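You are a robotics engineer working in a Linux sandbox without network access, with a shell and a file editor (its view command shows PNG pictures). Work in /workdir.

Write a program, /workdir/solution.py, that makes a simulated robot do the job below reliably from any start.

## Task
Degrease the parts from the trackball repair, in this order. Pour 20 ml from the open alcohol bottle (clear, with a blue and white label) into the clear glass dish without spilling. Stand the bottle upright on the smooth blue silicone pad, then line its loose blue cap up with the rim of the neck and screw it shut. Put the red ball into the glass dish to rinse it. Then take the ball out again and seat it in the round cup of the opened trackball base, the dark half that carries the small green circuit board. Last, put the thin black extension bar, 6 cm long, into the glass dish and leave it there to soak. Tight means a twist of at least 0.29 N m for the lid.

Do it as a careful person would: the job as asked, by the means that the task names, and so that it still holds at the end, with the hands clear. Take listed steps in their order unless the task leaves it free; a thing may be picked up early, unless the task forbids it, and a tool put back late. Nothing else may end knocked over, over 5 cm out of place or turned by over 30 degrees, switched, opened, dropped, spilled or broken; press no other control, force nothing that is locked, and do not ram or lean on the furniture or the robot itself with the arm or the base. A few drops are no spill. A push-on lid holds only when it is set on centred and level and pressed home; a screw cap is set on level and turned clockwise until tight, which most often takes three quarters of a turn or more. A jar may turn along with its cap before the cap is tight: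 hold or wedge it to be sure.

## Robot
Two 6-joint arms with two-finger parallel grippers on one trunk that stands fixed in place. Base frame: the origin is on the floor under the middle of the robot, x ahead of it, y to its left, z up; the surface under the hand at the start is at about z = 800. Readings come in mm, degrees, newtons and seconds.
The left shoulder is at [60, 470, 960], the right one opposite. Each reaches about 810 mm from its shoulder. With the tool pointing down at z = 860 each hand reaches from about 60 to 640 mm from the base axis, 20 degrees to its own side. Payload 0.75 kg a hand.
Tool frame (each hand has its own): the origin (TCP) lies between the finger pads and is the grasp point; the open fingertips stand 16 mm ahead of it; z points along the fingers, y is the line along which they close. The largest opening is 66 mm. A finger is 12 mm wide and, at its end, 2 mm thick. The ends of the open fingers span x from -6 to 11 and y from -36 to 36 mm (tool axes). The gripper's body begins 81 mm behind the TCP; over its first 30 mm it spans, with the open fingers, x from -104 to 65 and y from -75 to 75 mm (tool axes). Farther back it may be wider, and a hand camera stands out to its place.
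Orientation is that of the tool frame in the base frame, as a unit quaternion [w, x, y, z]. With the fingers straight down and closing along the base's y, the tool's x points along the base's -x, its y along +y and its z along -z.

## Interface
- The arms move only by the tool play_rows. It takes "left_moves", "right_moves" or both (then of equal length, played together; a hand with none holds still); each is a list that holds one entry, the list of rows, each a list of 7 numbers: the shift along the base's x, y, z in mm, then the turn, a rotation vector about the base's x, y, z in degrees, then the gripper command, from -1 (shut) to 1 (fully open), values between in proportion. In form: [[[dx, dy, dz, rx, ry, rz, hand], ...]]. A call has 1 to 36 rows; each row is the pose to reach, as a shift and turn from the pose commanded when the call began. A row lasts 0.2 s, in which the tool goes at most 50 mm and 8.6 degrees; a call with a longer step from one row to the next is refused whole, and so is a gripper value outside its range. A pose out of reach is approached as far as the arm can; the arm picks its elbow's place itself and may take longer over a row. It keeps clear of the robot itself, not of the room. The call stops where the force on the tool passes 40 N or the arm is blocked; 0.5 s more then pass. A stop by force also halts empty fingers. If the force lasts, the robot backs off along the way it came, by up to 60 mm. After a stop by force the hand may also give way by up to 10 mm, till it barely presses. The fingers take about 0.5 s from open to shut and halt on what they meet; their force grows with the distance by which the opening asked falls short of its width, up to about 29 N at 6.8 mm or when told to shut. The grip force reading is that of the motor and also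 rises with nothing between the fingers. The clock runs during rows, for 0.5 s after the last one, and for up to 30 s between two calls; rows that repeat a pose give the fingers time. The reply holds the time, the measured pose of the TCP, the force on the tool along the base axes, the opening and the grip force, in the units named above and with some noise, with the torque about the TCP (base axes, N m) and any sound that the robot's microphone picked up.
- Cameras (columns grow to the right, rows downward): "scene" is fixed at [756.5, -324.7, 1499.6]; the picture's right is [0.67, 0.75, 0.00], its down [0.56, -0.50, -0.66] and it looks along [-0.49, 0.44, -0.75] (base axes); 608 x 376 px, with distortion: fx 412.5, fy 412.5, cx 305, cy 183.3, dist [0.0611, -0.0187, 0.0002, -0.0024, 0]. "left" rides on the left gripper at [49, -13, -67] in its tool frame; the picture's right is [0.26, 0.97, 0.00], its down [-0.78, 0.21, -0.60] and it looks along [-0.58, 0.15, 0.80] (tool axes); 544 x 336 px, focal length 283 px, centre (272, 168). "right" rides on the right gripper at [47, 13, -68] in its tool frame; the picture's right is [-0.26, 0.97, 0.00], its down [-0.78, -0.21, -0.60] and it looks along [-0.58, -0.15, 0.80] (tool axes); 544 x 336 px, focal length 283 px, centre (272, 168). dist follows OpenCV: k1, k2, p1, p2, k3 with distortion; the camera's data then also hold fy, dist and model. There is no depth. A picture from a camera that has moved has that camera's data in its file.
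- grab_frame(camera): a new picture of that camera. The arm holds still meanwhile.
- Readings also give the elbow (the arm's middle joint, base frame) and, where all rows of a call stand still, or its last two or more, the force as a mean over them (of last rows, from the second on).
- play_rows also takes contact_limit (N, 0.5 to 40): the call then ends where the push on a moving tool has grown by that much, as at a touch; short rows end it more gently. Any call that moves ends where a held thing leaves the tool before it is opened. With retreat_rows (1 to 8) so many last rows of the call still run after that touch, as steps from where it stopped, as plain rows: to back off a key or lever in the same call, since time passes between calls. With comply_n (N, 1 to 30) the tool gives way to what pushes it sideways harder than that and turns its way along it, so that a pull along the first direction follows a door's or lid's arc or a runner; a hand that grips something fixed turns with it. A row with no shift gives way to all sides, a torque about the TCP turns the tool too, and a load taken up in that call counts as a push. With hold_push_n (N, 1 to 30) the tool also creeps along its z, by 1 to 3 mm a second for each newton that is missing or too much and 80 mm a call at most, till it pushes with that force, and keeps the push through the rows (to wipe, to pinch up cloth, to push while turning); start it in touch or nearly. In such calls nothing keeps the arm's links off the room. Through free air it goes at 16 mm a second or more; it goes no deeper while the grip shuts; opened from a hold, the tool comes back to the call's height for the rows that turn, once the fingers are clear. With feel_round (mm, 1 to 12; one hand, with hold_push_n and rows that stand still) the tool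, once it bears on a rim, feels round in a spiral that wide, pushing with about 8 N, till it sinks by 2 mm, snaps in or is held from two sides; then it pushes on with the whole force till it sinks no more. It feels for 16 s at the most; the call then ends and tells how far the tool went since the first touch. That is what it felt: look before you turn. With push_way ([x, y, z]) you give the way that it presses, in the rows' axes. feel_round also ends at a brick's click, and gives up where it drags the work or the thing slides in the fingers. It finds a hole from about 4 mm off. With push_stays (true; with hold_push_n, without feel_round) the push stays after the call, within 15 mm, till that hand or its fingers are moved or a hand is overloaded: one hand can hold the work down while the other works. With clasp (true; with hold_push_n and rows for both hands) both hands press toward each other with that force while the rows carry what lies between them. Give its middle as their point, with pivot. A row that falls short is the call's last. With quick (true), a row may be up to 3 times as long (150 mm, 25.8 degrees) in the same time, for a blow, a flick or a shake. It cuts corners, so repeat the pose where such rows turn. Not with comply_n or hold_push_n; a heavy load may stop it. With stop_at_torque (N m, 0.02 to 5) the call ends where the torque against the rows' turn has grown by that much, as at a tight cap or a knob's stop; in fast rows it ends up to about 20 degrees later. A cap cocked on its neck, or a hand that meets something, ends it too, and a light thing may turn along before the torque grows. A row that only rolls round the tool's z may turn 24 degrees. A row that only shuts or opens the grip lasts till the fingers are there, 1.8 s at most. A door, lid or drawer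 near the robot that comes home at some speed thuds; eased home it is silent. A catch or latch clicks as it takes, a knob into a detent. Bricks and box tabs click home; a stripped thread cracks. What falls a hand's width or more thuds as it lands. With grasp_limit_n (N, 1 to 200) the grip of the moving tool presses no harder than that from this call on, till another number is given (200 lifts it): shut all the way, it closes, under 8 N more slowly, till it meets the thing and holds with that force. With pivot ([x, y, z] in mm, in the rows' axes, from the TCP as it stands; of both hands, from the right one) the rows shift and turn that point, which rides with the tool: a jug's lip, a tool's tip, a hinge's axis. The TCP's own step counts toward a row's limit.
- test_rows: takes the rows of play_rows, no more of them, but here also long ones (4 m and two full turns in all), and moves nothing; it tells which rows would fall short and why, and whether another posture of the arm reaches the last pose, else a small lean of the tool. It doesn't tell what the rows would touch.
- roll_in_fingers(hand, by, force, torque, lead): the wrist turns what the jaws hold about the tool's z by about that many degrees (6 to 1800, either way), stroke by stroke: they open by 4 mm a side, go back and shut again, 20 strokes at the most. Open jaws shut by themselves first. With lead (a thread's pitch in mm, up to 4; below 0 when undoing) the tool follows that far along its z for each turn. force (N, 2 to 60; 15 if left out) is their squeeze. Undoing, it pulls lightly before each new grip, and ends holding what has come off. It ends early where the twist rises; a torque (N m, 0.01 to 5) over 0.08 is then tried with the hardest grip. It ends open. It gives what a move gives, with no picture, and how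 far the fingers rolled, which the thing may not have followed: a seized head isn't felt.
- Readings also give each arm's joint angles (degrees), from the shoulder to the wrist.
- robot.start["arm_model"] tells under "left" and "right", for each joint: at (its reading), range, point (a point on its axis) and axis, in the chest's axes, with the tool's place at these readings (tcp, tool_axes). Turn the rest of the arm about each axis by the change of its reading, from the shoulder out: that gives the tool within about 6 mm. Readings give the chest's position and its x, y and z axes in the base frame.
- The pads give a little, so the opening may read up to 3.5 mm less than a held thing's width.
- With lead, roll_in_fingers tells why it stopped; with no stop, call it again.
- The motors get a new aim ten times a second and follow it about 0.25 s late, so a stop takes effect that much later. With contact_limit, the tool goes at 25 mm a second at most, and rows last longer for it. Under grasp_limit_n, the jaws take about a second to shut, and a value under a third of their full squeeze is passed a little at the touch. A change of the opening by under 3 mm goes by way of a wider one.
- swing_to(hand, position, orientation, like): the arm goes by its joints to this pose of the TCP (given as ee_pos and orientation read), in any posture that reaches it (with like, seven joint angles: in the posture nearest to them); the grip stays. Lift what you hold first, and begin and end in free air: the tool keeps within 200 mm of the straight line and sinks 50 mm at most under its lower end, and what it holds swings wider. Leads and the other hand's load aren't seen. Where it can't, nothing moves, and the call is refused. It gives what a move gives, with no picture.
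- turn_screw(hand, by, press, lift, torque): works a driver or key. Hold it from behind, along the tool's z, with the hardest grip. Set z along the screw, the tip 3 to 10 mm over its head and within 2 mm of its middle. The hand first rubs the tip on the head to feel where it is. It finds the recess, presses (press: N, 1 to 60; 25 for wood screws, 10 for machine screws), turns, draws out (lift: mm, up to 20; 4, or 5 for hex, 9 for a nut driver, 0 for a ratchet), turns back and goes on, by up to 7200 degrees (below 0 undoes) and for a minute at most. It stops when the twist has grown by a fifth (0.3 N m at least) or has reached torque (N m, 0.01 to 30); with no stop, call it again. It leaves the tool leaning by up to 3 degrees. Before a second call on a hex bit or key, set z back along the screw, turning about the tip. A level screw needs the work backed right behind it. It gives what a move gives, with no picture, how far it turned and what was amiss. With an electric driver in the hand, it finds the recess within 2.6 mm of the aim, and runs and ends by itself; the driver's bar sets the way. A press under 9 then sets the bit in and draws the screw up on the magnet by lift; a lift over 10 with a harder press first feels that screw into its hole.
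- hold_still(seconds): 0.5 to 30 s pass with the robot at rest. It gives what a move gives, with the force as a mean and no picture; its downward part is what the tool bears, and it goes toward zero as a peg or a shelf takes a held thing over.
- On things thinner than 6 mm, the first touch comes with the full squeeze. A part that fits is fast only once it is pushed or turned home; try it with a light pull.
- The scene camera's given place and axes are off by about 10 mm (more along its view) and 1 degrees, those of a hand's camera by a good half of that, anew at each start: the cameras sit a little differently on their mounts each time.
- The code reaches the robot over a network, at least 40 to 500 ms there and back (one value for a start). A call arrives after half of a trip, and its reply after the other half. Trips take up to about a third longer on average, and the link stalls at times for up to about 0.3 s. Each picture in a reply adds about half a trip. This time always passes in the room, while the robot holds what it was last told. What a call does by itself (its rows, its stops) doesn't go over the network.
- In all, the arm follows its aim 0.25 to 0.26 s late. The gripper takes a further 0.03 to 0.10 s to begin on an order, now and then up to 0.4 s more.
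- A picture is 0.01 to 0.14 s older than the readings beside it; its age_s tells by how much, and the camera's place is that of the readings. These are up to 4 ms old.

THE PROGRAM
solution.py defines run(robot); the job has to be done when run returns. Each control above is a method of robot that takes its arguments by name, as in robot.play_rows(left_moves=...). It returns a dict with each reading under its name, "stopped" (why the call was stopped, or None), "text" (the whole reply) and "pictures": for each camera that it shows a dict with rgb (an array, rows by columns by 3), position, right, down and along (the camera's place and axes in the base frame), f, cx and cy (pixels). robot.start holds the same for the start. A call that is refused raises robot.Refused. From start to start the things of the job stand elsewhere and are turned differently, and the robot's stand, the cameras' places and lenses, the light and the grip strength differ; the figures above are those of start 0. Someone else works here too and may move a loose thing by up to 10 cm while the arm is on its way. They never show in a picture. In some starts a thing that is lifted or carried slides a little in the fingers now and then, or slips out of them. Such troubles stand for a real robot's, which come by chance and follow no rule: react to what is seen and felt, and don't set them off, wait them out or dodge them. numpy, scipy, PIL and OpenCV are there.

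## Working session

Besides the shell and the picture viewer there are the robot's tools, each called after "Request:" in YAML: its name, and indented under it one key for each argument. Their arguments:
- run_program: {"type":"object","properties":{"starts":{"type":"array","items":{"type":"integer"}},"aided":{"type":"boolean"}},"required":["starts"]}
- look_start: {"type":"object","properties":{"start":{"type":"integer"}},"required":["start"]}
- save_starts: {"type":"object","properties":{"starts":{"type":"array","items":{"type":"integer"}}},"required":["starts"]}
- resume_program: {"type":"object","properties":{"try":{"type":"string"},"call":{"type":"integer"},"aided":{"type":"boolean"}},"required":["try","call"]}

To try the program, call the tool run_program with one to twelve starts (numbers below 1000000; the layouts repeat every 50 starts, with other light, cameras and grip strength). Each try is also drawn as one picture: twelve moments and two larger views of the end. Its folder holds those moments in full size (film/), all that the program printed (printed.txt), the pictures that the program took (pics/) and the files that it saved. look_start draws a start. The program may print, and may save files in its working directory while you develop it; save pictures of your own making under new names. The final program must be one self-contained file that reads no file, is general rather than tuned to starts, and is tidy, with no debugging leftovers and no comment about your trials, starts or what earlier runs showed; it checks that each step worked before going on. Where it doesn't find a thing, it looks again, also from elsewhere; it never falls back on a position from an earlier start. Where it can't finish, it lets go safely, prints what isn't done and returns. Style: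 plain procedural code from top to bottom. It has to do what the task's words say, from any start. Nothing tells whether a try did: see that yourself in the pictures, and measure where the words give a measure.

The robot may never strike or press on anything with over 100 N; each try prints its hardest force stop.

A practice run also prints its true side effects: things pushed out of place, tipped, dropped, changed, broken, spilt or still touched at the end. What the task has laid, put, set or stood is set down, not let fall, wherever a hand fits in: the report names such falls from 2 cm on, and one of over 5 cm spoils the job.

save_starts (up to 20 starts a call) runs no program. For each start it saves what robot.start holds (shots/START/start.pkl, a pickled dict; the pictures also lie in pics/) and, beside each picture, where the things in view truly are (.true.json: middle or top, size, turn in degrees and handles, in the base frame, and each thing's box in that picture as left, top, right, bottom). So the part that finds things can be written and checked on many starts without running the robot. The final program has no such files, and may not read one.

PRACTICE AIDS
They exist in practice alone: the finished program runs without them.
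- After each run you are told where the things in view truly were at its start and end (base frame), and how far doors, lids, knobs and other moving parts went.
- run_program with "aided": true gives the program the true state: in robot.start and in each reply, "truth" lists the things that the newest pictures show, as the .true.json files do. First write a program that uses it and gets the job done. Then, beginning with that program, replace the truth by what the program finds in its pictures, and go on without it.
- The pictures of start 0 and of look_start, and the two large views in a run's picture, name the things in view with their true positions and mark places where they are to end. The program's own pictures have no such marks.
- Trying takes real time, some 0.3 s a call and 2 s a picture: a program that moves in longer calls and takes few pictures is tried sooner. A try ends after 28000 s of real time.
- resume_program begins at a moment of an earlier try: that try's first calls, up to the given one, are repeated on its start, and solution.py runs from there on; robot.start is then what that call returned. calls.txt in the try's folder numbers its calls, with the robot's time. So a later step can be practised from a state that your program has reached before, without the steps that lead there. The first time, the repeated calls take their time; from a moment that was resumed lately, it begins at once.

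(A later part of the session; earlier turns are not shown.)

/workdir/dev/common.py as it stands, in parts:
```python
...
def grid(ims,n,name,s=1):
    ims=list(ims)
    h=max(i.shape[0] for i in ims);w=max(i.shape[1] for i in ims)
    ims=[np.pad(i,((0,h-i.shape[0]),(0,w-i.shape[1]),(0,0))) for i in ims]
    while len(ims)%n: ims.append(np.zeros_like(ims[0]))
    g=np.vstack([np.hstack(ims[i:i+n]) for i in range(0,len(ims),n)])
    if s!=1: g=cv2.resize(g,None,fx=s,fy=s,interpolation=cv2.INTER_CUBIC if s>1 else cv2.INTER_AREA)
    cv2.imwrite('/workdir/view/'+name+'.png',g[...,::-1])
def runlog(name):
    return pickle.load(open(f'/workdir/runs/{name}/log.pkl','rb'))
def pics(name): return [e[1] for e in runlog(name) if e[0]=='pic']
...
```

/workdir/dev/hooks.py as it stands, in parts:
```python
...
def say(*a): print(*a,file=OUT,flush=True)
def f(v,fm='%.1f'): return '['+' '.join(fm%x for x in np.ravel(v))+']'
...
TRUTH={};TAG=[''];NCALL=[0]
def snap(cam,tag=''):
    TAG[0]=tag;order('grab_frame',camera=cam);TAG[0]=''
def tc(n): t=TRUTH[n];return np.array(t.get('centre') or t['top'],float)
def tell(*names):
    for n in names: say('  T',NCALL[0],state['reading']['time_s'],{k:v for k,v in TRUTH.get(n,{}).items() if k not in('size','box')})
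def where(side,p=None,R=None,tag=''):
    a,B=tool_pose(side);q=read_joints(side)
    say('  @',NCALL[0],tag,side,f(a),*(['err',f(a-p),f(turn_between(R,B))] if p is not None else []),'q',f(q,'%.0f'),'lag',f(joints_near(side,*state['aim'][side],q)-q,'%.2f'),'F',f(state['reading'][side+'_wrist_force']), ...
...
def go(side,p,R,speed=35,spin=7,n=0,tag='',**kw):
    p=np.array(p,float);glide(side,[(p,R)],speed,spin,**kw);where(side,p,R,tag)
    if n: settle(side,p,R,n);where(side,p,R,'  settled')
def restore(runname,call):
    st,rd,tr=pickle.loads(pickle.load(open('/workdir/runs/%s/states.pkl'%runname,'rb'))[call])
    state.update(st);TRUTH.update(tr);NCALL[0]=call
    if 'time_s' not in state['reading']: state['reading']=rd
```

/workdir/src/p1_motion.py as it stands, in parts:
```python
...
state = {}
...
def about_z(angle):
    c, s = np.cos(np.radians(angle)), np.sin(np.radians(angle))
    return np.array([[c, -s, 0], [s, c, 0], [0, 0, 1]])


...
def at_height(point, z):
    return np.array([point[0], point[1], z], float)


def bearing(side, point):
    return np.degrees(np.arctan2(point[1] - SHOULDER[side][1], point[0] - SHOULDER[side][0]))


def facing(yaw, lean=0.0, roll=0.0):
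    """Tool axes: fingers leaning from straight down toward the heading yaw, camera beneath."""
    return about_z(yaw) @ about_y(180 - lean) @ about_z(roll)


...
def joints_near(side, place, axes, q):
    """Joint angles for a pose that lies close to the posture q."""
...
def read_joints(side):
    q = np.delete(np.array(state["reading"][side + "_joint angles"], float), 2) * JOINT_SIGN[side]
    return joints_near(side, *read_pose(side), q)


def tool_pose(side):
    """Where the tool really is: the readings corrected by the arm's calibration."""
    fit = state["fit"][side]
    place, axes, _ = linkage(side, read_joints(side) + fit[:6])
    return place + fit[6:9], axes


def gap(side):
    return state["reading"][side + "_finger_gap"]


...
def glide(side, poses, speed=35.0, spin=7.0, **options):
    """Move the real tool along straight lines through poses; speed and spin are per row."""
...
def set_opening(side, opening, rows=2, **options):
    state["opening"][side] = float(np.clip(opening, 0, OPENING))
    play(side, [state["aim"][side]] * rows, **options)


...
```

```bash
cd /workdir/dev; cat > e6.py <<'E'
def brief(tag=''):
    r=state['reading'];q=read_joints('left');lag=joints_near('left',*state['aim']['left'],q)-q
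    l,b=TRUTH['lid'],TRUTH['alcohol bottle']
    say(NCALL[0],tag,'q5 %.1f lag %.2f'%(q[5],lag[5]),'ML',r['left_wrist_torque'][2],'MR',r['right_wrist_torque'][2],'Fz',r['left_wrist_force'][2],'lid',l['yaw'],'bot',b['yaw'],'rel',(b['yaw']-l['yaw'])%360,b['centre'],b['tilt'],f(tool_pose('left')[0]),f(tool_pose('right')[0]),gap('left'),gap('right'))
def exp(robot):
    restore('009_start0',43)
    b=tc('alcohol bottle');R=facing(bearing('right',b),85);g=at_height(b,869)+3*R[:,2]
    go('right',g,R,10,4,n=1);set_opening('right',0);where('right',g,R);snap('right','hold');tell('alcohol bottle')
    b=tc('alcohol bottle');R=facing(bearing('left',b)+150,0)
    go('left',at_height(b,965),R)
    go('left',at_height(b,942),R,8,n=0.8);snap('right');brief()
    go('left',at_height(b,915),R,4,free=False);brief()
    p=at_height(b,915)
    glide('left',[(p-[0,0,a/120],about_z(-a)@R) for a in range(15,211,15)],spin=8,free=False,rest=3);brief()
    for a in range(214,306,4):
        glide('left',[(p-[0,0,a/120],about_z(-a)@R)],spin=8,free=False,rest=3);brief(a)
    snap('left','on');snap('right','on');snap('scene','on');brief()
    set_opening('left',40);brief()
E
cat ../src/p1_motion.py hooks.py e6.py > ../solution.py
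```

```text
(no output)
```

Request:
resume_program:
  try: "009_start0"
  call: 43
  aided: true

```text
start 0: the program ran to its end; ended at 129 s after 40 calls; force stops 0; side effects: alcohol is still touched; picture: runs/011_start0/film.png
truly, at the start (base frame, mm): alcohol bottle middle [317.0, 31.0, 854.0], turned 1.0 degrees; glass dish middle [400.0, -87.0, 811.0], turned -70.0 degrees; blue silicone pad top [420.0, 150.0, 803.0], turned -90.0 degrees; red trackball ball middle [500.0, -190.0, 824.0], turned -90.0 degrees; trackball's ball cup top [591.0, 45.0, 807.0], turned -90.0 degrees; black extension bar middle [558.0, -50.0, 807.0], turned -90.0 degrees; blue silicone pad middle [420.0, 150.0, 801.0], turned -90.0 degrees; small white dish middle [500.0, -190.0, 810.0], turned -90.0 degrees; battery test button middle [512.0, -250.0, 819.0], slid to -0.0 (shut 0.0, open 2.0); lid middle [460.0, 20.0, 808.0], turned -90.0 degrees; battery tester middle [550.0, -250.0, 816.0], turned -90.0 degrees; cooling fan rotor middle [560.0, -390.0, 810.0], turned to -0.0 degrees (shut 0.0, open 360.0); small cooling fan middle [560.0, -390.0, 809.0], turned -90.0 degrees; grey and purple screwdriver middle [645.0, -84.0, 814.0], turned 97.0 degrees; trackball base middle [614.0, 29.0, 814.0], turned -90.0 degrees; steel screw dish middle [665.0, -285.0, 809.0], turned -90.0 degrees
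truly, at the end (base frame, mm): alcohol bottle middle [394.0, 111.0, 857.0], turned -3.0 degrees; glass dish middle [400.0, -87.0, 811.0], turned -70.0 degrees; blue silicone pad top [421.0, 152.0, 803.0], turned -90.0 degrees; red trackball ball middle [500.0, -190.0, 824.0], turned -90.0 degrees; trackball's ball cup top [591.0, 45.0, 807.0], turned -90.0 degrees; black extension bar middle [558.0, -50.0, 807.0], turned -90.0 degrees; lid middle [394.0, 111.0, 909.0], turned 110.0 degrees; blue silicone pad middle [421.0, 152.0, 801.0], turned -90.0 degrees; trackball base middle [614.0, 29.0, 814.0], turned -90.0 degrees; green grid mat middle [651.0, 99.0, 801.0], turned -90.0 degrees; crocodile clip jaw middle [685.0, 147.0, 816.0], turned to -0.0 degrees (shut 0.0, open 24.0); small nut socket middle [685.0, 178.0, 815.0], turned -90.0 degrees; scroll wheel middle [702.0, 68.0, 821.0], turned to 0.0 degrees (shut 0.0, open 360.0); 3.2 mm cross screwdriver bit middle [702.0, 130.0, 815.0], turned -90.0 degrees; 1.9 mm cross screwdriver bit middle [702.0, 138.0, 815.0], turned -90.0 degrees; 2.7 mm cross screwdriver bit middle [702.0, 145.0, 815.0], turned -90.0 degrees
truly, parts that move: battery test button slides from 0 (shut) to 2 (open) mm: -0 at the start, -0 to -0 on the way, -0 at the end; cooling fan rotor turns from 0 (shut) to 360 (open) degrees: -0 at the start, -0 to -0 on the way, -0 at the end; scroll wheel turns from 0 (shut) to 360 (open) degrees: 0 at the start, 0 to 0 on the way, 0 at the end; crocodile clip jaw turns from 0 (shut) to 24 (open) degrees: -0 at the start, -0 to -0 on the way, -0 at the end
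```

```bash
cd /workdir; d=$(ls -d runs/* | tail -1); echo $d; cat $d/out.txt | sed -e 's/lag \[[^]]*\]//' -e "s/'name': //" | cut -c1-200
```

```text
runs/011_start0
  @ 44  right [397.8 114.3 869.5] err [1.3 -0.2 0.8] [0.1 -0.2 -0.4] q [61 52 84 -3 -40 -2]  F [-5.3 -11.8 7.7] M [-0.35 0.18 0.03] gap 65.9
  @ 46   settled right [397.1 114.6 868.5] err [0.6 -0.0 -0.3] [-0.2 -0.1 -0.1] q [61 52 84 -3 -39 -2]  F [1.9 2.9 1.2] M [0.19 -0.19 0.08] gap 65.9
  @ 47  right [396.6 114.5 868.3] err [0.2 -0.1 -0.4] [-0.1 0.2 0.2] q [61 52 84 -4 -39 -1]  F [2.7 3.2 1.3] M [-0.41 0.13 0.07] gap 40.2
  T 48 68.6 {'alcohol bottle', 'centre': [394.0, 112.0, 857.0], 'yaw': -3.0, 'tilt': 2, 'foot_top_z': [803.0, 912.0]}
  @ 49  left [394.4 111.2 966.8] err [0.4 -0.8 1.8] [0.1 0.3 0.0] q [-48 29 67 2 85 -147]  F [-14.4 15.6 -6.1] M [-0.30 -0.17 -0.02] gap 26.1
  @ 50  left [393.3 110.7 942.9] err [-0.7 -1.3 0.9] [-0.1 -0.1 0.2] q [-48 29 71 2 81 -148]  F [3.9 -2.5 6.2] M [0.19 0.24 -0.03] gap 26.1
  @ 53   settled left [393.7 112.0 941.9] err [-0.3 -0.0 -0.1] [-0.1 -0.0 0.1] q [-48 29 71 2 80 -147]  F [-9.7 12.6 -5.2] M [-0.26 -0.05 -0.01] gap 26.1
54  q5 -147.5 lag -0.22 ML -0.01 MR 0.05 Fz -5.2 lid 53.0 bot -3.0 rel 304.0 [393.0, 112.0, 857.0] 1 [393.7 112.0 941.9] [396.1 114.2 867.7] 26.1 40.2
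  @ 55  left [394.3 110.7 922.9] err [0.3 -1.3 7.9] [-0.8 -0.8 0.0] q [-48 29 74 2 76 -147]  F [5.4 -6.4 15.3] M [0.14 0.24 0.02] gap 26.1
55  q5 -147.5 lag 0.19 ML 0.02 MR 0.04 Fz 15.3 lid 53.0 bot -3.0 rel 304.0 [394.0, 112.0, 857.0] 0 [394.3 110.7 922.9] [397.1 113.6 867.3] 26.1 39.8
56  q5 62.7 lag 0.24 ML 0.0 MR -0.07 Fz 9.2 lid -157.0 bot -3.0 rel 154.0 [395.0, 111.0, 857.0] 0 [394.9 111.9 922.8] [397.9 112.8 867.2] 26.1 39.8
57 214 q5 66.7 lag 0.26 ML 0.1 MR -0.01 Fz 16.7 lid -161.0 bot -3.0 rel 158.0 [395.0, 111.0, 857.0] 0 [395.1 111.8 922.7] [398.0 112.7 867.2] 26.1 39.8
58 218 q5 70.6 lag 0.34 ML 0.09 MR 0.0 Fz 17.8 lid -165.0 bot -3.0 rel 162.0 [395.0, 111.0, 857.0] 0 [395.3 111.5 922.8] [398.2 112.5 867.1] 26.1 39.8
59 222 q5 74.8 lag 0.14 ML 0.09 MR 0.01 Fz 18.2 lid -169.0 bot -3.0 rel 166.0 [395.0, 111.0, 857.0] 0 [395.5 111.2 922.8] [398.4 112.4 867.1] 26.1 39.8
60 226 q5 78.8 lag 0.17 ML 0.04 MR -0.06 Fz 9.9 lid -173.0 bot -3.0 rel 170.0 [395.0, 111.0, 857.0] 0 [395.1 111.4 922.9] [398.1 112.5 867.2] 26.1 39.8
61 230 q5 82.7 lag 0.31 ML 0.1 MR -0.03 Fz 17.0 lid -177.0 bot -3.0 rel 174.0 [395.0, 111.0, 857.0] 0 [395.1 111.2 922.8] [398.2 112.5 867.2] 26.1 39.8
62 234 q5 86.7 lag 0.24 ML 0.1 MR -0.08 Fz 12.1 lid 179.0 bot -3.0 rel 178.0 [395.0, 111.0, 857.0] 0 [395.0 111.4 922.8] [398.2 112.5 867.2] 26.1 39.8
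63 238 q5 90.3 lag 0.69 ML 0.11 MR -0.05 Fz 11.5 lid 175.0 bot -3.0 rel 182.0 [395.0, 111.0, 857.0] 0 [394.9 111.7 922.8] [398.0 112.6 867.2] 26.1 39.8
64 242 q5 94.9 lag 0.04 ML 0.05 MR -0.01 Fz 16.9 lid 170.0 bot -3.0 rel 187.0 [395.0, 111.0, 857.0] 0 [395.2 111.7 922.8] [398.1 112.5 867.2] 26.1 39.8
65 246 q5 98.6 lag 0.33 ML 0.05 MR -0.07 Fz 8.8 lid 167.0 bot -3.0 rel 190.0 [395.0, 111.0, 857.0] 0 [395.1 111.8 922.9] [397.9 112.6 867.2] 26.1 39.8
66 250 q5 102.8 lag 0.13 ML 0.06 MR -0.03 Fz 15.6 lid 162.0 bot -3.0 rel 195.0 [395.0, 111.0, 857.0] 0 [395.2 111.5 922.8] [397.9 112.6 867.2] 26.1 39.8
67 254 q5 106.6 lag 0.38 ML 0.11 MR -0.04 Fz 15.9 lid 159.0 bot -3.0 rel 198.0 [395.0, 111.0, 857.0] 0 [395.3 111.4 922.8] [397.9 112.6 867.2] 26.1 39.8
68 258 q5 110.4 lag 0.60 ML 0.08 MR -0.04 Fz 9.4 lid 155.0 bot -3.0 rel 202.0 [395.0, 111.0, 857.0] 0 [395.0 111.5 922.8] [397.7 112.7 867.2] 26.1 39.8
69 262 q5 114.4 lag 0.53 ML 0.1 MR -0.02 Fz 10.0 lid 151.0 bot -3.0 rel 206.0 [395.0, 111.0, 857.0] 0 [394.8 111.7 922.8] [397.6 112.8 867.2] 26.1 39.8
70 266 q5 118.8 lag 0.16 ML 0.04 MR 0.05 Fz 16.6 lid 147.0 bot -3.0 rel 210.0 [395.0, 111.0, 857.0] 0 [395.2 111.6 922.7] [397.7 112.7 867.2] 26.1 39.8
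71 270 q5 122.7 lag 0.25 ML 0.07 MR 0.05 Fz 15.9 lid 143.0 bot -3.0 rel 214.0 [395.0, 111.0, 857.0] 0 [395.4 111.4 922.7] [397.9 112.6 867.2] 26.1 39.8
72 274 q5 126.5 lag 0.44 ML 0.12 MR 0.04 Fz 16.7 lid 139.0 bot -3.0 rel 218.0 [395.0, 111.0, 857.0] 0 [395.6 111.2 922.7] [398.0 112.5 867.1] 26.1 39.8
73 278 q5 130.6 lag 0.36 ML 0.13 MR 0.1 Fz 18.8 lid 135.0 bot -3.0 rel 222.0 [395.0, 111.0, 857.0] 0 [395.7 111.1 922.7] [398.0 112.5 867.1] 26.1 39.8
74 282 q5 134.7 lag 0.24 ML 0.13 MR -0.07 Fz 15.2 lid 131.0 bot -3.0 rel 226.0 [395.0, 111.0, 857.0] 0 [395.5 111.1 922.7] [398.0 112.5 867.1] 26.1 39.8
75 286 q5 138.7 lag 0.27 ML 0.07 MR -0.1 Fz 10.5 lid 127.0 bot -3.0 rel 230.0 [395.0, 111.0, 857.0] 0 [395.2 111.3 922.7] [397.8 112.7 867.2] 26.1 39.8
76 290 q5 142.4 lag 0.61 ML 0.07 MR -0.09 Fz 12.0 lid 123.0 bot -3.0 rel 234.0 [395.0, 111.0, 857.0] 0 [395.0 111.3 922.8] [397.6 112.8 867.2] 26.1 39.8
77 294 q5 146.1 lag 0.83 ML 0.07 MR -0.06 Fz 8.8 lid 119.0 bot -3.0 rel 238.0 [394.0, 111.0, 857.0] 0 [395.0 111.5 922.8] [397.5 112.8 867.2] 26.1 39.8
78 298 q5 150.8 lag 0.17 ML 0.07 MR 0.02 Fz 17.0 lid 115.0 bot -3.0 rel 242.0 [395.0, 111.0, 857.0] 0 [395.6 111.3 922.7] [397.7 112.7 867.2] 26.1 39.8
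79 302 q5 154.6 lag 0.37 ML 0.01 MR -0.11 Fz 10.1 lid 111.0 bot -3.0 rel 246.0 [394.0, 111.0, 857.0] 0 [395.3 111.4 922.8] [397.5 112.9 867.2] 26.1 39.8
82  q5 154.6 lag 0.37 ML 0.01 MR -0.11 Fz 10.1 lid 111.0 bot -3.0 rel 246.0 [394.0, 111.0, 857.0] 0 [395.3 111.4 922.8] [397.5 112.9 867.2] 26.1 39.8
83  q5 154.8 lag 0.12 ML 0.06 MR -0.07 Fz 3.7 lid 110.0 bot -3.0 rel 247.0 [394.0, 111.0, 857.0] 0 [394.0 112.0 914.0] [397.6 113.3 867.4] 40.2 39.8
```

```bash
cd /workdir/dev; python3 -c "
from common import *
for run in ('011_start0',):
  for i,e in enumerate(runlog(run)):
    if e[0] not in ('pic','start') and i>9 and i%3==0:
        t={x['name']:x for x in e[2]['truth']};print(i,t['lid'],t['alcohol bottle']['centre'])
L=runlog('011_start0');print(L[13][2]['text'])
L=runlog('010_start0');print(L[1][2]['text'])
ims=[p['rgb'] for p in pics('009_start0') if p['cam']=='right'][-1:]+[p['rgb'] for p in pics('010_start0') if p['cam']=='right'][:10:2]+[p['rgb'] for p in pics('011_start0') if p['cam']=='right'][-2:]
grid([i[::-1,::-1][:150,170:370] for i in ims],4,'a',2.2)
"
```

```text
12 {'name': 'lid', 'centre': [394.0, 111.0, 910.0], 'size': [28.0, 28.0, 16.0], 'yaw': 53.0, 'tilt': 6, 'foot_top_z': [900.0, 920.0]} [394.0, 112.0, 857.0]
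15 {'name': 'lid', 'centre': [395.0, 111.0, 910.0], 'size': [28.0, 28.0, 16.0], 'yaw': -165.0, 'tilt': 8, 'foot_top_z': [899.0, 920.0]} [395.0, 111.0, 857.0]
18 {'name': 'lid', 'centre': [395.0, 111.0, 910.0], 'size': [28.0, 28.0, 16.0], 'yaw': -177.0, 'tilt': 7, 'foot_top_z': [899.0, 920.0]} [395.0, 111.0, 857.0]
21 {'name': 'lid', 'centre': [395.0, 111.0, 910.0], 'size': [28.0, 28.0, 16.0], 'yaw': 170.0, 'tilt': 7, 'foot_top_z': [900.0, 920.0]} [395.0, 111.0, 857.0]
24 {'name': 'lid', 'centre': [395.0, 111.0, 910.0], 'size': [28.0, 28.0, 16.0], 'yaw': 159.0, 'tilt': 7, 'foot_top_z': [900.0, 920.0]} [395.0, 111.0, 857.0]
27 {'name': 'lid', 'centre': [394.0, 111.0, 910.0], 'size': [28.0, 28.0, 16.0], 'yaw': 147.0, 'tilt': 7, 'foot_top_z': [900.0, 920.0]} [395.0, 111.0, 857.0]
30 {'name': 'lid', 'centre': [395.0, 111.0, 910.0], 'size': [28.0, 28.0, 16.0], 'yaw': 135.0, 'tilt': 6, 'foot_top_z': [900.0, 919.0]} [395.0, 111.0, 857.0]
33 {'name': 'lid', 'centre': [394.0, 111.0, 910.0], 'size': [28.0, 28.0, 16.0], 'yaw': 123.0, 'tilt': 6, 'foot_top_z': [900.0, 920.0]} [395.0, 111.0, 857.0]
36 {'name': 'lid', 'centre': [395.0, 111.0, 910.0], 'size': [28.0, 28.0, 16.0], 'yaw': 111.0, 'tilt': 6, 'foot_top_z': [900.0, 919.0]} [394.0, 111.0, 857.0]
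time_s: 89.4
left_ee_pos: [396.1, 112.4, 922.2]
left_orientation: [0.0, 0.822, 0.569, 0.015]
left_wrist_force: [-8.8, 9.1, 9.2]
left_mean force: [-8.5, 8.26, 10.02]
left_wrist_torque: [-0.14, -0.16, 0.0]
left_finger_gap: 26.1
left_finger_force: 28.8
left_joint angles: [47.5, 29.3, 0.0, 74.4, -1.8, 76.2, -62.8]
left_elbow: [193.8, 324.0, 1193.1]
right_ee_pos: [384.0, 124.9, 856.4]
right_orientation: [0.575, -0.409, 0.626, 0.331]
right_wrist_force: [1.4, -0.3, 3.0]
right_mean force: [0.92, -0.45, 2.68]
right_wrist_torque: [-0.1, 0.21, -0.07]
right_finger_gap: 39.8
right_finger_force: 28.0
right_joint angles: [60.8, 51.9, 0.0, 84.6, -3.5, -39.6, -0.9]
right_elbow: [192.9, -232.0, 1097.9]
left joints allow a turn about the tool's z of: [110.0, -230.0]
chest position: [-0.2, 0.2, 959.9]
chest axes: [[1.0, 0.0, 0.0002], [0.0, 1.0, 0.0], [-0.0002, 0.0, 1.0]]
time_s: 84.2
left_ee_pos: [395.3, 113.4, 921.6]
left_orientation: [0.009, -0.081, 0.997, 0.015]
left_wrist_force: [7.0, -6.9, 14.7]
left_wrist_torque: [0.31, 0.56, 0.18]
left_finger_gap: 26.1
left_finger_force: 29.2
left_joint angles: [47.5, 29.6, 0.0, 73.8, -1.9, 77.2, 57.2]
left_elbow: [195.0, 321.9, 1190.9]
right_ee_pos: [380.2, 122.0, 858.7]
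right_orientation: [0.578, -0.41, 0.623, 0.331]
right_wrist_force: [-2.1, -3.5, 3.3]
right_wrist_torque: [-0.08, 0.1, -0.04]
right_finger_gap: 41.3
right_finger_force: 28.6
right_joint angles: [60.9, 51.2, 0.0, 86.0, -3.5, -40.9, -1.2]
right_elbow: [192.0, -233.0, 1101.1]
left joints allow a turn about the tool's z of: [230.0, -110.0]
chest position: [-0.2, 0.2, 959.9]
chest axes: [[1.0, 0.0, 0.0002], [0.0, 1.0, 0.0], [-0.0002, 0.0, 1.0]]
```

View /workdir/view/a.png

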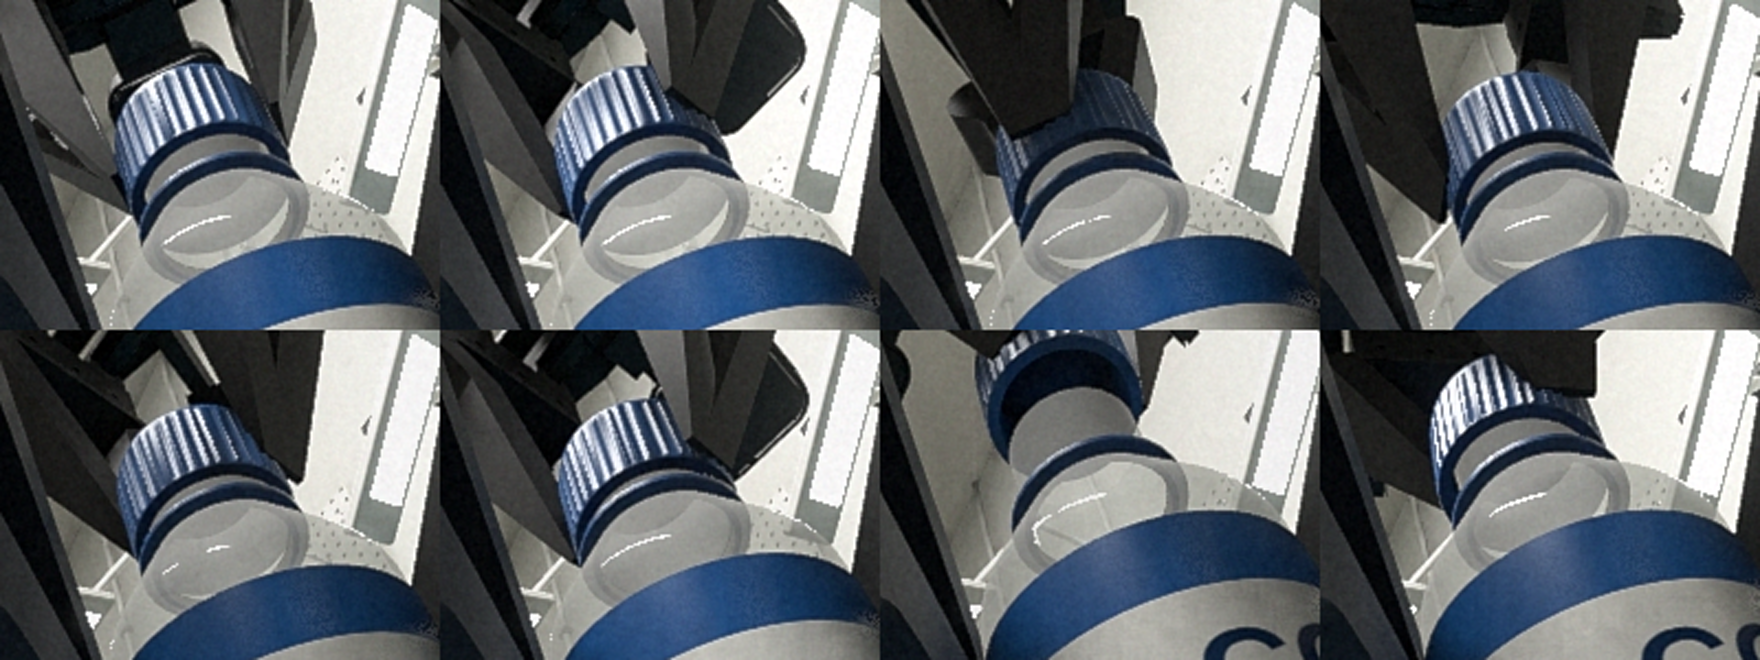

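```bash
cd /workdir/dev; python3 - <<'E'
s=open('e6.py').read()
i=s.index('def exp')
s=s[:i].replace("'lid',l['yaw'],","'lid',l['yaw'],l['tilt'],l['centre'][2],")+'''def exp(robot):
    restore('011_start0',55)
    b=tc('alcohol bottle');R=facing(bearing('left',b)+150,0)
    go('left',at_height(b,922),R,4,free=False);brief()
    set_opening('left',40);brief()
    go('left',at_height(b,922),R,4,n=0.8);set_opening('left',0);brief()
    p=at_height(b,919)
    glide('left',[(p-[0,0,a/120],about_z(-a)@R) for a in range(15,226,15)],spin=8,free=False,rest=3);brief()
    for a in range(228,300,3):
        glide('left',[(p-[0,0,a/120],about_z(-a)@R)],spin=8,free=False,rest=1);brief(a)
    snap('left','on');snap('right','on');snap('scene','on');brief()
    set_opening('left',40);brief()
'''
open('e6.py','w').write(s)
E
cat ../src/p1_motion.py hooks.py e6.py > ../solution.py; head -3 ../runs/011_start0/calls.txt; wc -l ../runs/011_start0/calls.txt
```

```text
1 1.6 s swing_to
2 3.4 s play_rows
3 4.8 s play_rows
83 ../runs/011_start0/calls.txt
```

Request:
resume_program:
  try: "011_start0"
  call: 55
  aided: true

```text
start 0: the program ran to its end; ended at 132 s after 37 calls; force stops 0; side effects: alcohol is still touched; picture: runs/012_start0/film.png
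truly, at the start (base frame, mm): alcohol bottle middle [317.0, 31.0, 854.0], turned 1.0 degrees; glass dish middle [400.0, -87.0, 811.0], turned -70.0 degrees; blue silicone pad top [420.0, 150.0, 803.0], turned -90.0 degrees; red trackball ball middle [500.0, -190.0, 824.0], turned -90.0 degrees; trackball's ball cup top [591.0, 45.0, 807.0], turned -90.0 degrees; black extension bar middle [558.0, -50.0, 807.0], turned -90.0 degrees; blue silicone pad middle [420.0, 150.0, 801.0], turned -90.0 degrees; small white dish middle [500.0, -190.0, 810.0], turned -90.0 degrees; battery test button middle [512.0, -250.0, 819.0], slid to -0.0 (shut 0.0, open 2.0); lid middle [460.0, 20.0, 808.0], turned -90.0 degrees; battery tester middle [550.0, -250.0, 816.0], turned -90.0 degrees; cooling fan rotor middle [560.0, -390.0, 810.0], turned to -0.0 degrees (shut 0.0, open 360.0); small cooling fan middle [560.0, -390.0, 809.0], turned -90.0 degrees; grey and purple screwdriver middle [645.0, -84.0, 814.0], turned 97.0 degrees; trackball base middle [614.0, 29.0, 814.0], turned -90.0 degrees; steel screw dish middle [665.0, -285.0, 809.0], turned -90.0 degrees
truly, at the end (base frame, mm): alcohol bottle middle [391.0, 113.0, 857.0], turned -4.0 degrees; glass dish middle [400.0, -87.0, 811.0], turned -70.0 degrees; blue silicone pad top [420.0, 152.0, 803.0], turned -90.0 degrees; red trackball ball middle [500.0, -190.0, 824.0], turned -90.0 degrees; trackball's ball cup top [591.0, 45.0, 807.0], turned -90.0 degrees; black extension bar middle [558.0, -50.0, 807.0], turned -90.0 degrees; lid middle [391.0, 112.0, 907.0], turned 141.0 degrees; blue silicone pad middle [420.0, 152.0, 801.0], turned -90.0 degrees; trackball base middle [614.0, 29.0, 814.0], turned -90.0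 degrees; green grid mat middle [651.0, 99.0, 801.0], turned -90.0 degrees; crocodile clip jaw middle [685.0, 147.0, 816.0], turned to -0.0 degrees (shut 0.0, open 24.0); small nut socket middle [685.0, 178.0, 815.0], turned -90.0 degrees; scroll wheel middle [702.0, 68.0, 821.0], turned to 0.0 degrees (shut 0.0, open 360.0); 3.2 mm cross screwdriver bit middle [702.0, 130.0, 815.0], turned -90.0 degrees; 1.9 mm cross screwdriver bit middle [702.0, 138.0, 815.0], turned -90.0 degrees; 2.7 mm cross screwdriver bit middle [702.0, 145.0, 815.0], turned -90.0 degrees
truly, parts that move: battery test button slides from 0 (shut) to 2 (open) mm: -0 at the start, -0 to -0 on the way, -0 at the end; cooling fan rotor turns from 0 (shut) to 360 (open) degrees: -0 at the start, -0 to -0 on the way, -0 at the end; crocodile clip jaw turns from 0 (shut) to 24 (open) degrees: -0 at the start, -0 to -0 on the way, -0 at the end; scroll wheel turns from 0 (shut) to 360 (open) degrees: 0 at the start, 0 to 0 on the way, 0 at the end
```

```bash
cd /workdir; d=$(ls -d runs/* | tail -1); echo $d; cat $d/out.txt | sed -e 's/lag \[[^]]*\]//' -e "s/'name': //" | cut -c1-200
```

```text
runs/012_start0
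  @ 56  left [393.9 111.4 922.1] err [-0.1 -0.6 0.1] [-0.1 -0.3 -0.0] q [-48 30 74 2 77 -147]  F [-13.5 12.1 -5.0] M [-0.38 -0.40 0.07] gap 26.1
56  q5 -147.5 lag 0.34 ML 0.07 MR 0.01 Fz -5.0 lid 52.0 0 910.0 bot -3.0 rel 305.0 [393.0, 112.0, 857.0] 0 [393.9 111.4 922.1] [396.6 113.8 867.5] 26.1 39.8
57  q5 -147.1 lag -0.02 ML -0.01 MR -0.01 Fz -1.0 lid 52.0 0 910.0 bot -3.0 rel 305.0 [393.0, 112.0, 857.0] 0 [395.2 112.5 922.3] [396.4 113.9 867.5] 40.2 39.8
  @ 58  left [393.6 111.4 922.5] err [-0.4 -0.6 0.5] [-0.3 -0.1 -0.0] q [-48 30 74 2 77 -147]  F [-10.8 13.7 -2.7] M [-0.33 -0.17 -0.02] gap 40.2
  @ 62   settled left [394.4 111.5 923.1] err [0.4 -0.5 1.1] [-0.1 -0.0 0.0] q [-48 30 73 2 77 -147]  F [4.0 -3.7 2.5] M [-0.11 0.06 0.05] gap 40.2
63  q5 -147.2 lag 0.05 ML 0.07 MR -0.07 Fz 4.6 lid 52.0 0 909.0 bot -3.0 rel 305.0 [393.0, 112.0, 857.0] 0 [393.8 111.1 922.7] [396.4 113.9 867.3] 26.1 39.8
64  q5 77.4 lag 0.57 ML 0.09 MR -0.05 Fz 6.5 lid -172.0 0 907.0 bot -3.0 rel 169.0 [394.0, 111.0, 857.0] 0 [394.7 112.2 920.1] [397.1 113.4 867.4] 26.1 39.8
65 228 q5 80.5 lag 0.52 ML 0.07 MR 0.01 Fz 6.3 lid -175.0 0 907.0 bot -3.0 rel 172.0 [394.0, 111.0, 857.0] 0 [394.7 112.2 920.0] [397.1 113.4 867.4] 26.1 39.8
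66 231 q5 83.4 lag 0.54 ML 0.13 MR -0.04 Fz 9.4 lid -178.0 0 907.0 bot -3.0 rel 175.0 [394.0, 111.0, 857.0] 0 [394.7 112.2 919.9] [397.0 113.3 867.4] 26.1 39.8
67 234 q5 86.7 lag 0.31 ML 0.11 MR -0.08 Fz 3.4 lid 179.0 0 907.0 bot -3.0 rel 178.0 [394.0, 111.0, 857.0] 0 [394.7 112.2 920.0] [397.0 113.4 867.4] 26.1 39.8
68 237 q5 89.6 lag 0.33 ML 0.11 MR -0.01 Fz 5.1 lid 175.0 0 907.0 bot -3.0 rel 182.0 [394.0, 111.0, 857.0] 0 [394.7 112.1 919.9] [397.0 113.4 867.4] 26.1 39.8
69 240 q5 92.7 lag 0.26 ML 0.01 MR -0.05 Fz 6.9 lid 173.0 0 907.0 bot -3.0 rel 184.0 [394.0, 111.0, 857.0] 0 [394.8 112.0 919.8] [397.1 113.4 867.4] 26.1 39.8
70 243 q5 95.5 lag 0.43 ML 0.06 MR -0.06 Fz 8.4 lid 170.0 0 907.0 bot -3.0 rel 187.0 [394.0, 111.0, 857.0] 0 [394.8 112.0 919.8] [397.0 113.3 867.4] 26.1 39.8
71 246 q5 98.7 lag 0.26 ML 0.14 MR -0.11 Fz 7.7 lid 167.0 0 907.0 bot -3.0 rel 190.0 [394.0, 111.0, 857.0] 0 [394.8 112.0 919.8] [397.0 113.3 867.4] 26.1 39.8
72 249 q5 101.3 lag 0.62 ML 0.21 MR -0.17 Fz 7.2 lid 164.0 0 907.0 bot -3.0 rel 193.0 [394.0, 111.0, 857.0] 0 [394.8 112.0 919.7] [396.9 113.4 867.4] 26.1 39.8
73 252 q5 103.6 lag 1.41 ML 0.28 MR -0.18 Fz 9.1 lid 162.0 0 907.0 bot -3.0 rel 195.0 [394.0, 111.0, 857.0] 0 [394.8 112.0 919.7] [396.9 113.4 867.4] 26.1 39.8
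74 255 q5 106.9 lag 1.05 ML 0.34 MR -0.26 Fz 10.0 lid 158.0 0 906.0 bot -3.0 rel 199.0 [394.0, 111.0, 857.0] 0 [394.7 112.0 919.7] [396.9 113.4 867.4] 26.1 39.8
75 258 q5 109.1 lag 1.83 ML 0.44 MR -0.27 Fz 7.9 lid 156.0 0 906.0 bot -3.0 rel 201.0 [394.0, 111.0, 857.0] 0 [394.8 112.0 919.6] [396.9 113.4 867.4] 26.1 39.8
76 261 q5 112.1 lag 1.86 ML 0.5 MR -0.34 Fz 7.6 lid 153.0 0 906.0 bot -3.0 rel 204.0 [394.0, 112.0, 857.0] 0 [394.7 111.9 919.6] [396.9 113.4 867.4] 26.1 39.8
77 264 q5 114.9 lag 2.08 ML 0.6 MR -0.41 Fz 6.8 lid 150.0 0 906.0 bot -3.0 rel 207.0 [393.0, 112.0, 857.0] 0 [394.7 111.9 919.6] [396.8 113.4 867.4] 26.1 39.8
78 267 q5 117.3 lag 2.63 ML 0.68 MR -0.46 Fz 7.4 lid 148.0 0 906.0 bot -3.0 rel 209.0 [393.0, 112.0, 857.0] 0 [394.7 111.9 919.6] [396.8 113.4 867.4] 26.1 39.8
79 270 q5 120.4 lag 2.62 ML 0.66 MR -0.44 Fz 6.9 lid 145.0 0 906.0 bot -3.0 rel 212.0 [393.0, 112.0, 857.0] 0 [394.6 111.8 919.5] [396.8 113.4 867.4] 26.1 39.8
80 273 q5 123.1 lag 2.92 ML 0.66 MR -0.45 Fz 7.9 lid 142.0 0 906.0 bot -3.0 rel 215.0 [393.0, 112.0, 857.0] 0 [394.5 111.8 919.5] [396.7 113.5 867.4] 26.1 39.8
81 276 q5 126.2 lag 2.73 ML 0.76 MR -0.56 Fz 7.3 lid 142.0 0 906.0 bot -3.0 rel 215.0 [393.0, 112.0, 857.0] 0 [394.4 111.6 919.4] [396.8 113.5 867.4] 26.5 39.8
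82 279 q5 129.0 lag 2.96 ML 0.82 MR -0.63 Fz 7.5 lid 141.0 0 906.0 bot -3.0 rel 216.0 [393.0, 112.0, 857.0] 0 [394.6 111.7 919.4] [396.6 113.6 867.4] 26.5 39.8
83 282 q5 131.9 lag 3.07 ML 0.79 MR -0.68 Fz 7.9 lid 141.0 1 906.0 bot -3.0 rel 216.0 [393.0, 112.0, 857.0] 1 [395.1 111.8 919.3] [396.3 114.1 867.3] 26.5 39.8
84 285 q5 135.1 lag 2.88 ML 0.76 MR -0.64 Fz 5.1 lid 141.0 1 906.0 bot -3.0 rel 216.0 [393.0, 112.0, 857.0] 1 [395.5 111.9 919.4] [396.0 114.3 867.3] 26.5 39.8
85 288 q5 138.8 lag 2.13 ML 0.56 MR -0.49 Fz 5.2 lid 142.0 1 906.0 bot -3.0 rel 215.0 [392.0, 112.0, 857.0] 1 [395.6 112.1 919.6] [395.6 114.0 867.6] 26.5 39.8
86 291 q5 141.8 lag 2.14 ML 0.58 MR -0.48 Fz 11.6 lid 142.0 1 906.0 bot -3.0 rel 215.0 [392.0, 112.0, 857.0] 1 [396.0 111.7 919.5] [395.5 114.1 867.6] 26.1 39.8
87 294 q5 144.6 lag 2.41 ML 0.7 MR -0.63 Fz 1.0 lid 141.0 1 907.0 bot -3.0 rel 216.0 [391.0, 113.0, 857.0] 1 [395.1 111.9 919.7] [394.3 114.9 867.6] 26.1 39.8
88 297 q5 147.3 lag 2.66 ML 0.71 MR -0.57 Fz 11.3 lid 141.0 1 906.0 bot -4.0 rel 215.0 [391.0, 113.0, 857.0] 1 [395.7 111.5 919.6] [394.3 114.9 867.5] 26.1 39.8
91  q5 147.3 lag 2.66 ML 0.71 MR -0.57 Fz 11.3 lid 141.0 1 906.0 bot -4.0 rel 215.0 [391.0, 113.0, 857.0] 1 [395.7 111.5 919.6] [394.3 114.9 867.5] 26.1 39.8
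92  q5 149.9 lag 0.06 ML 0.03 MR 0.02 Fz 3.1 lid 141.0 1 907.0 bot -4.0 rel 215.0 [391.0, 113.0, 857.0] 1 [394.3 112.1 917.4] [394.4 114.9 867.7] 40.2 39.8
```

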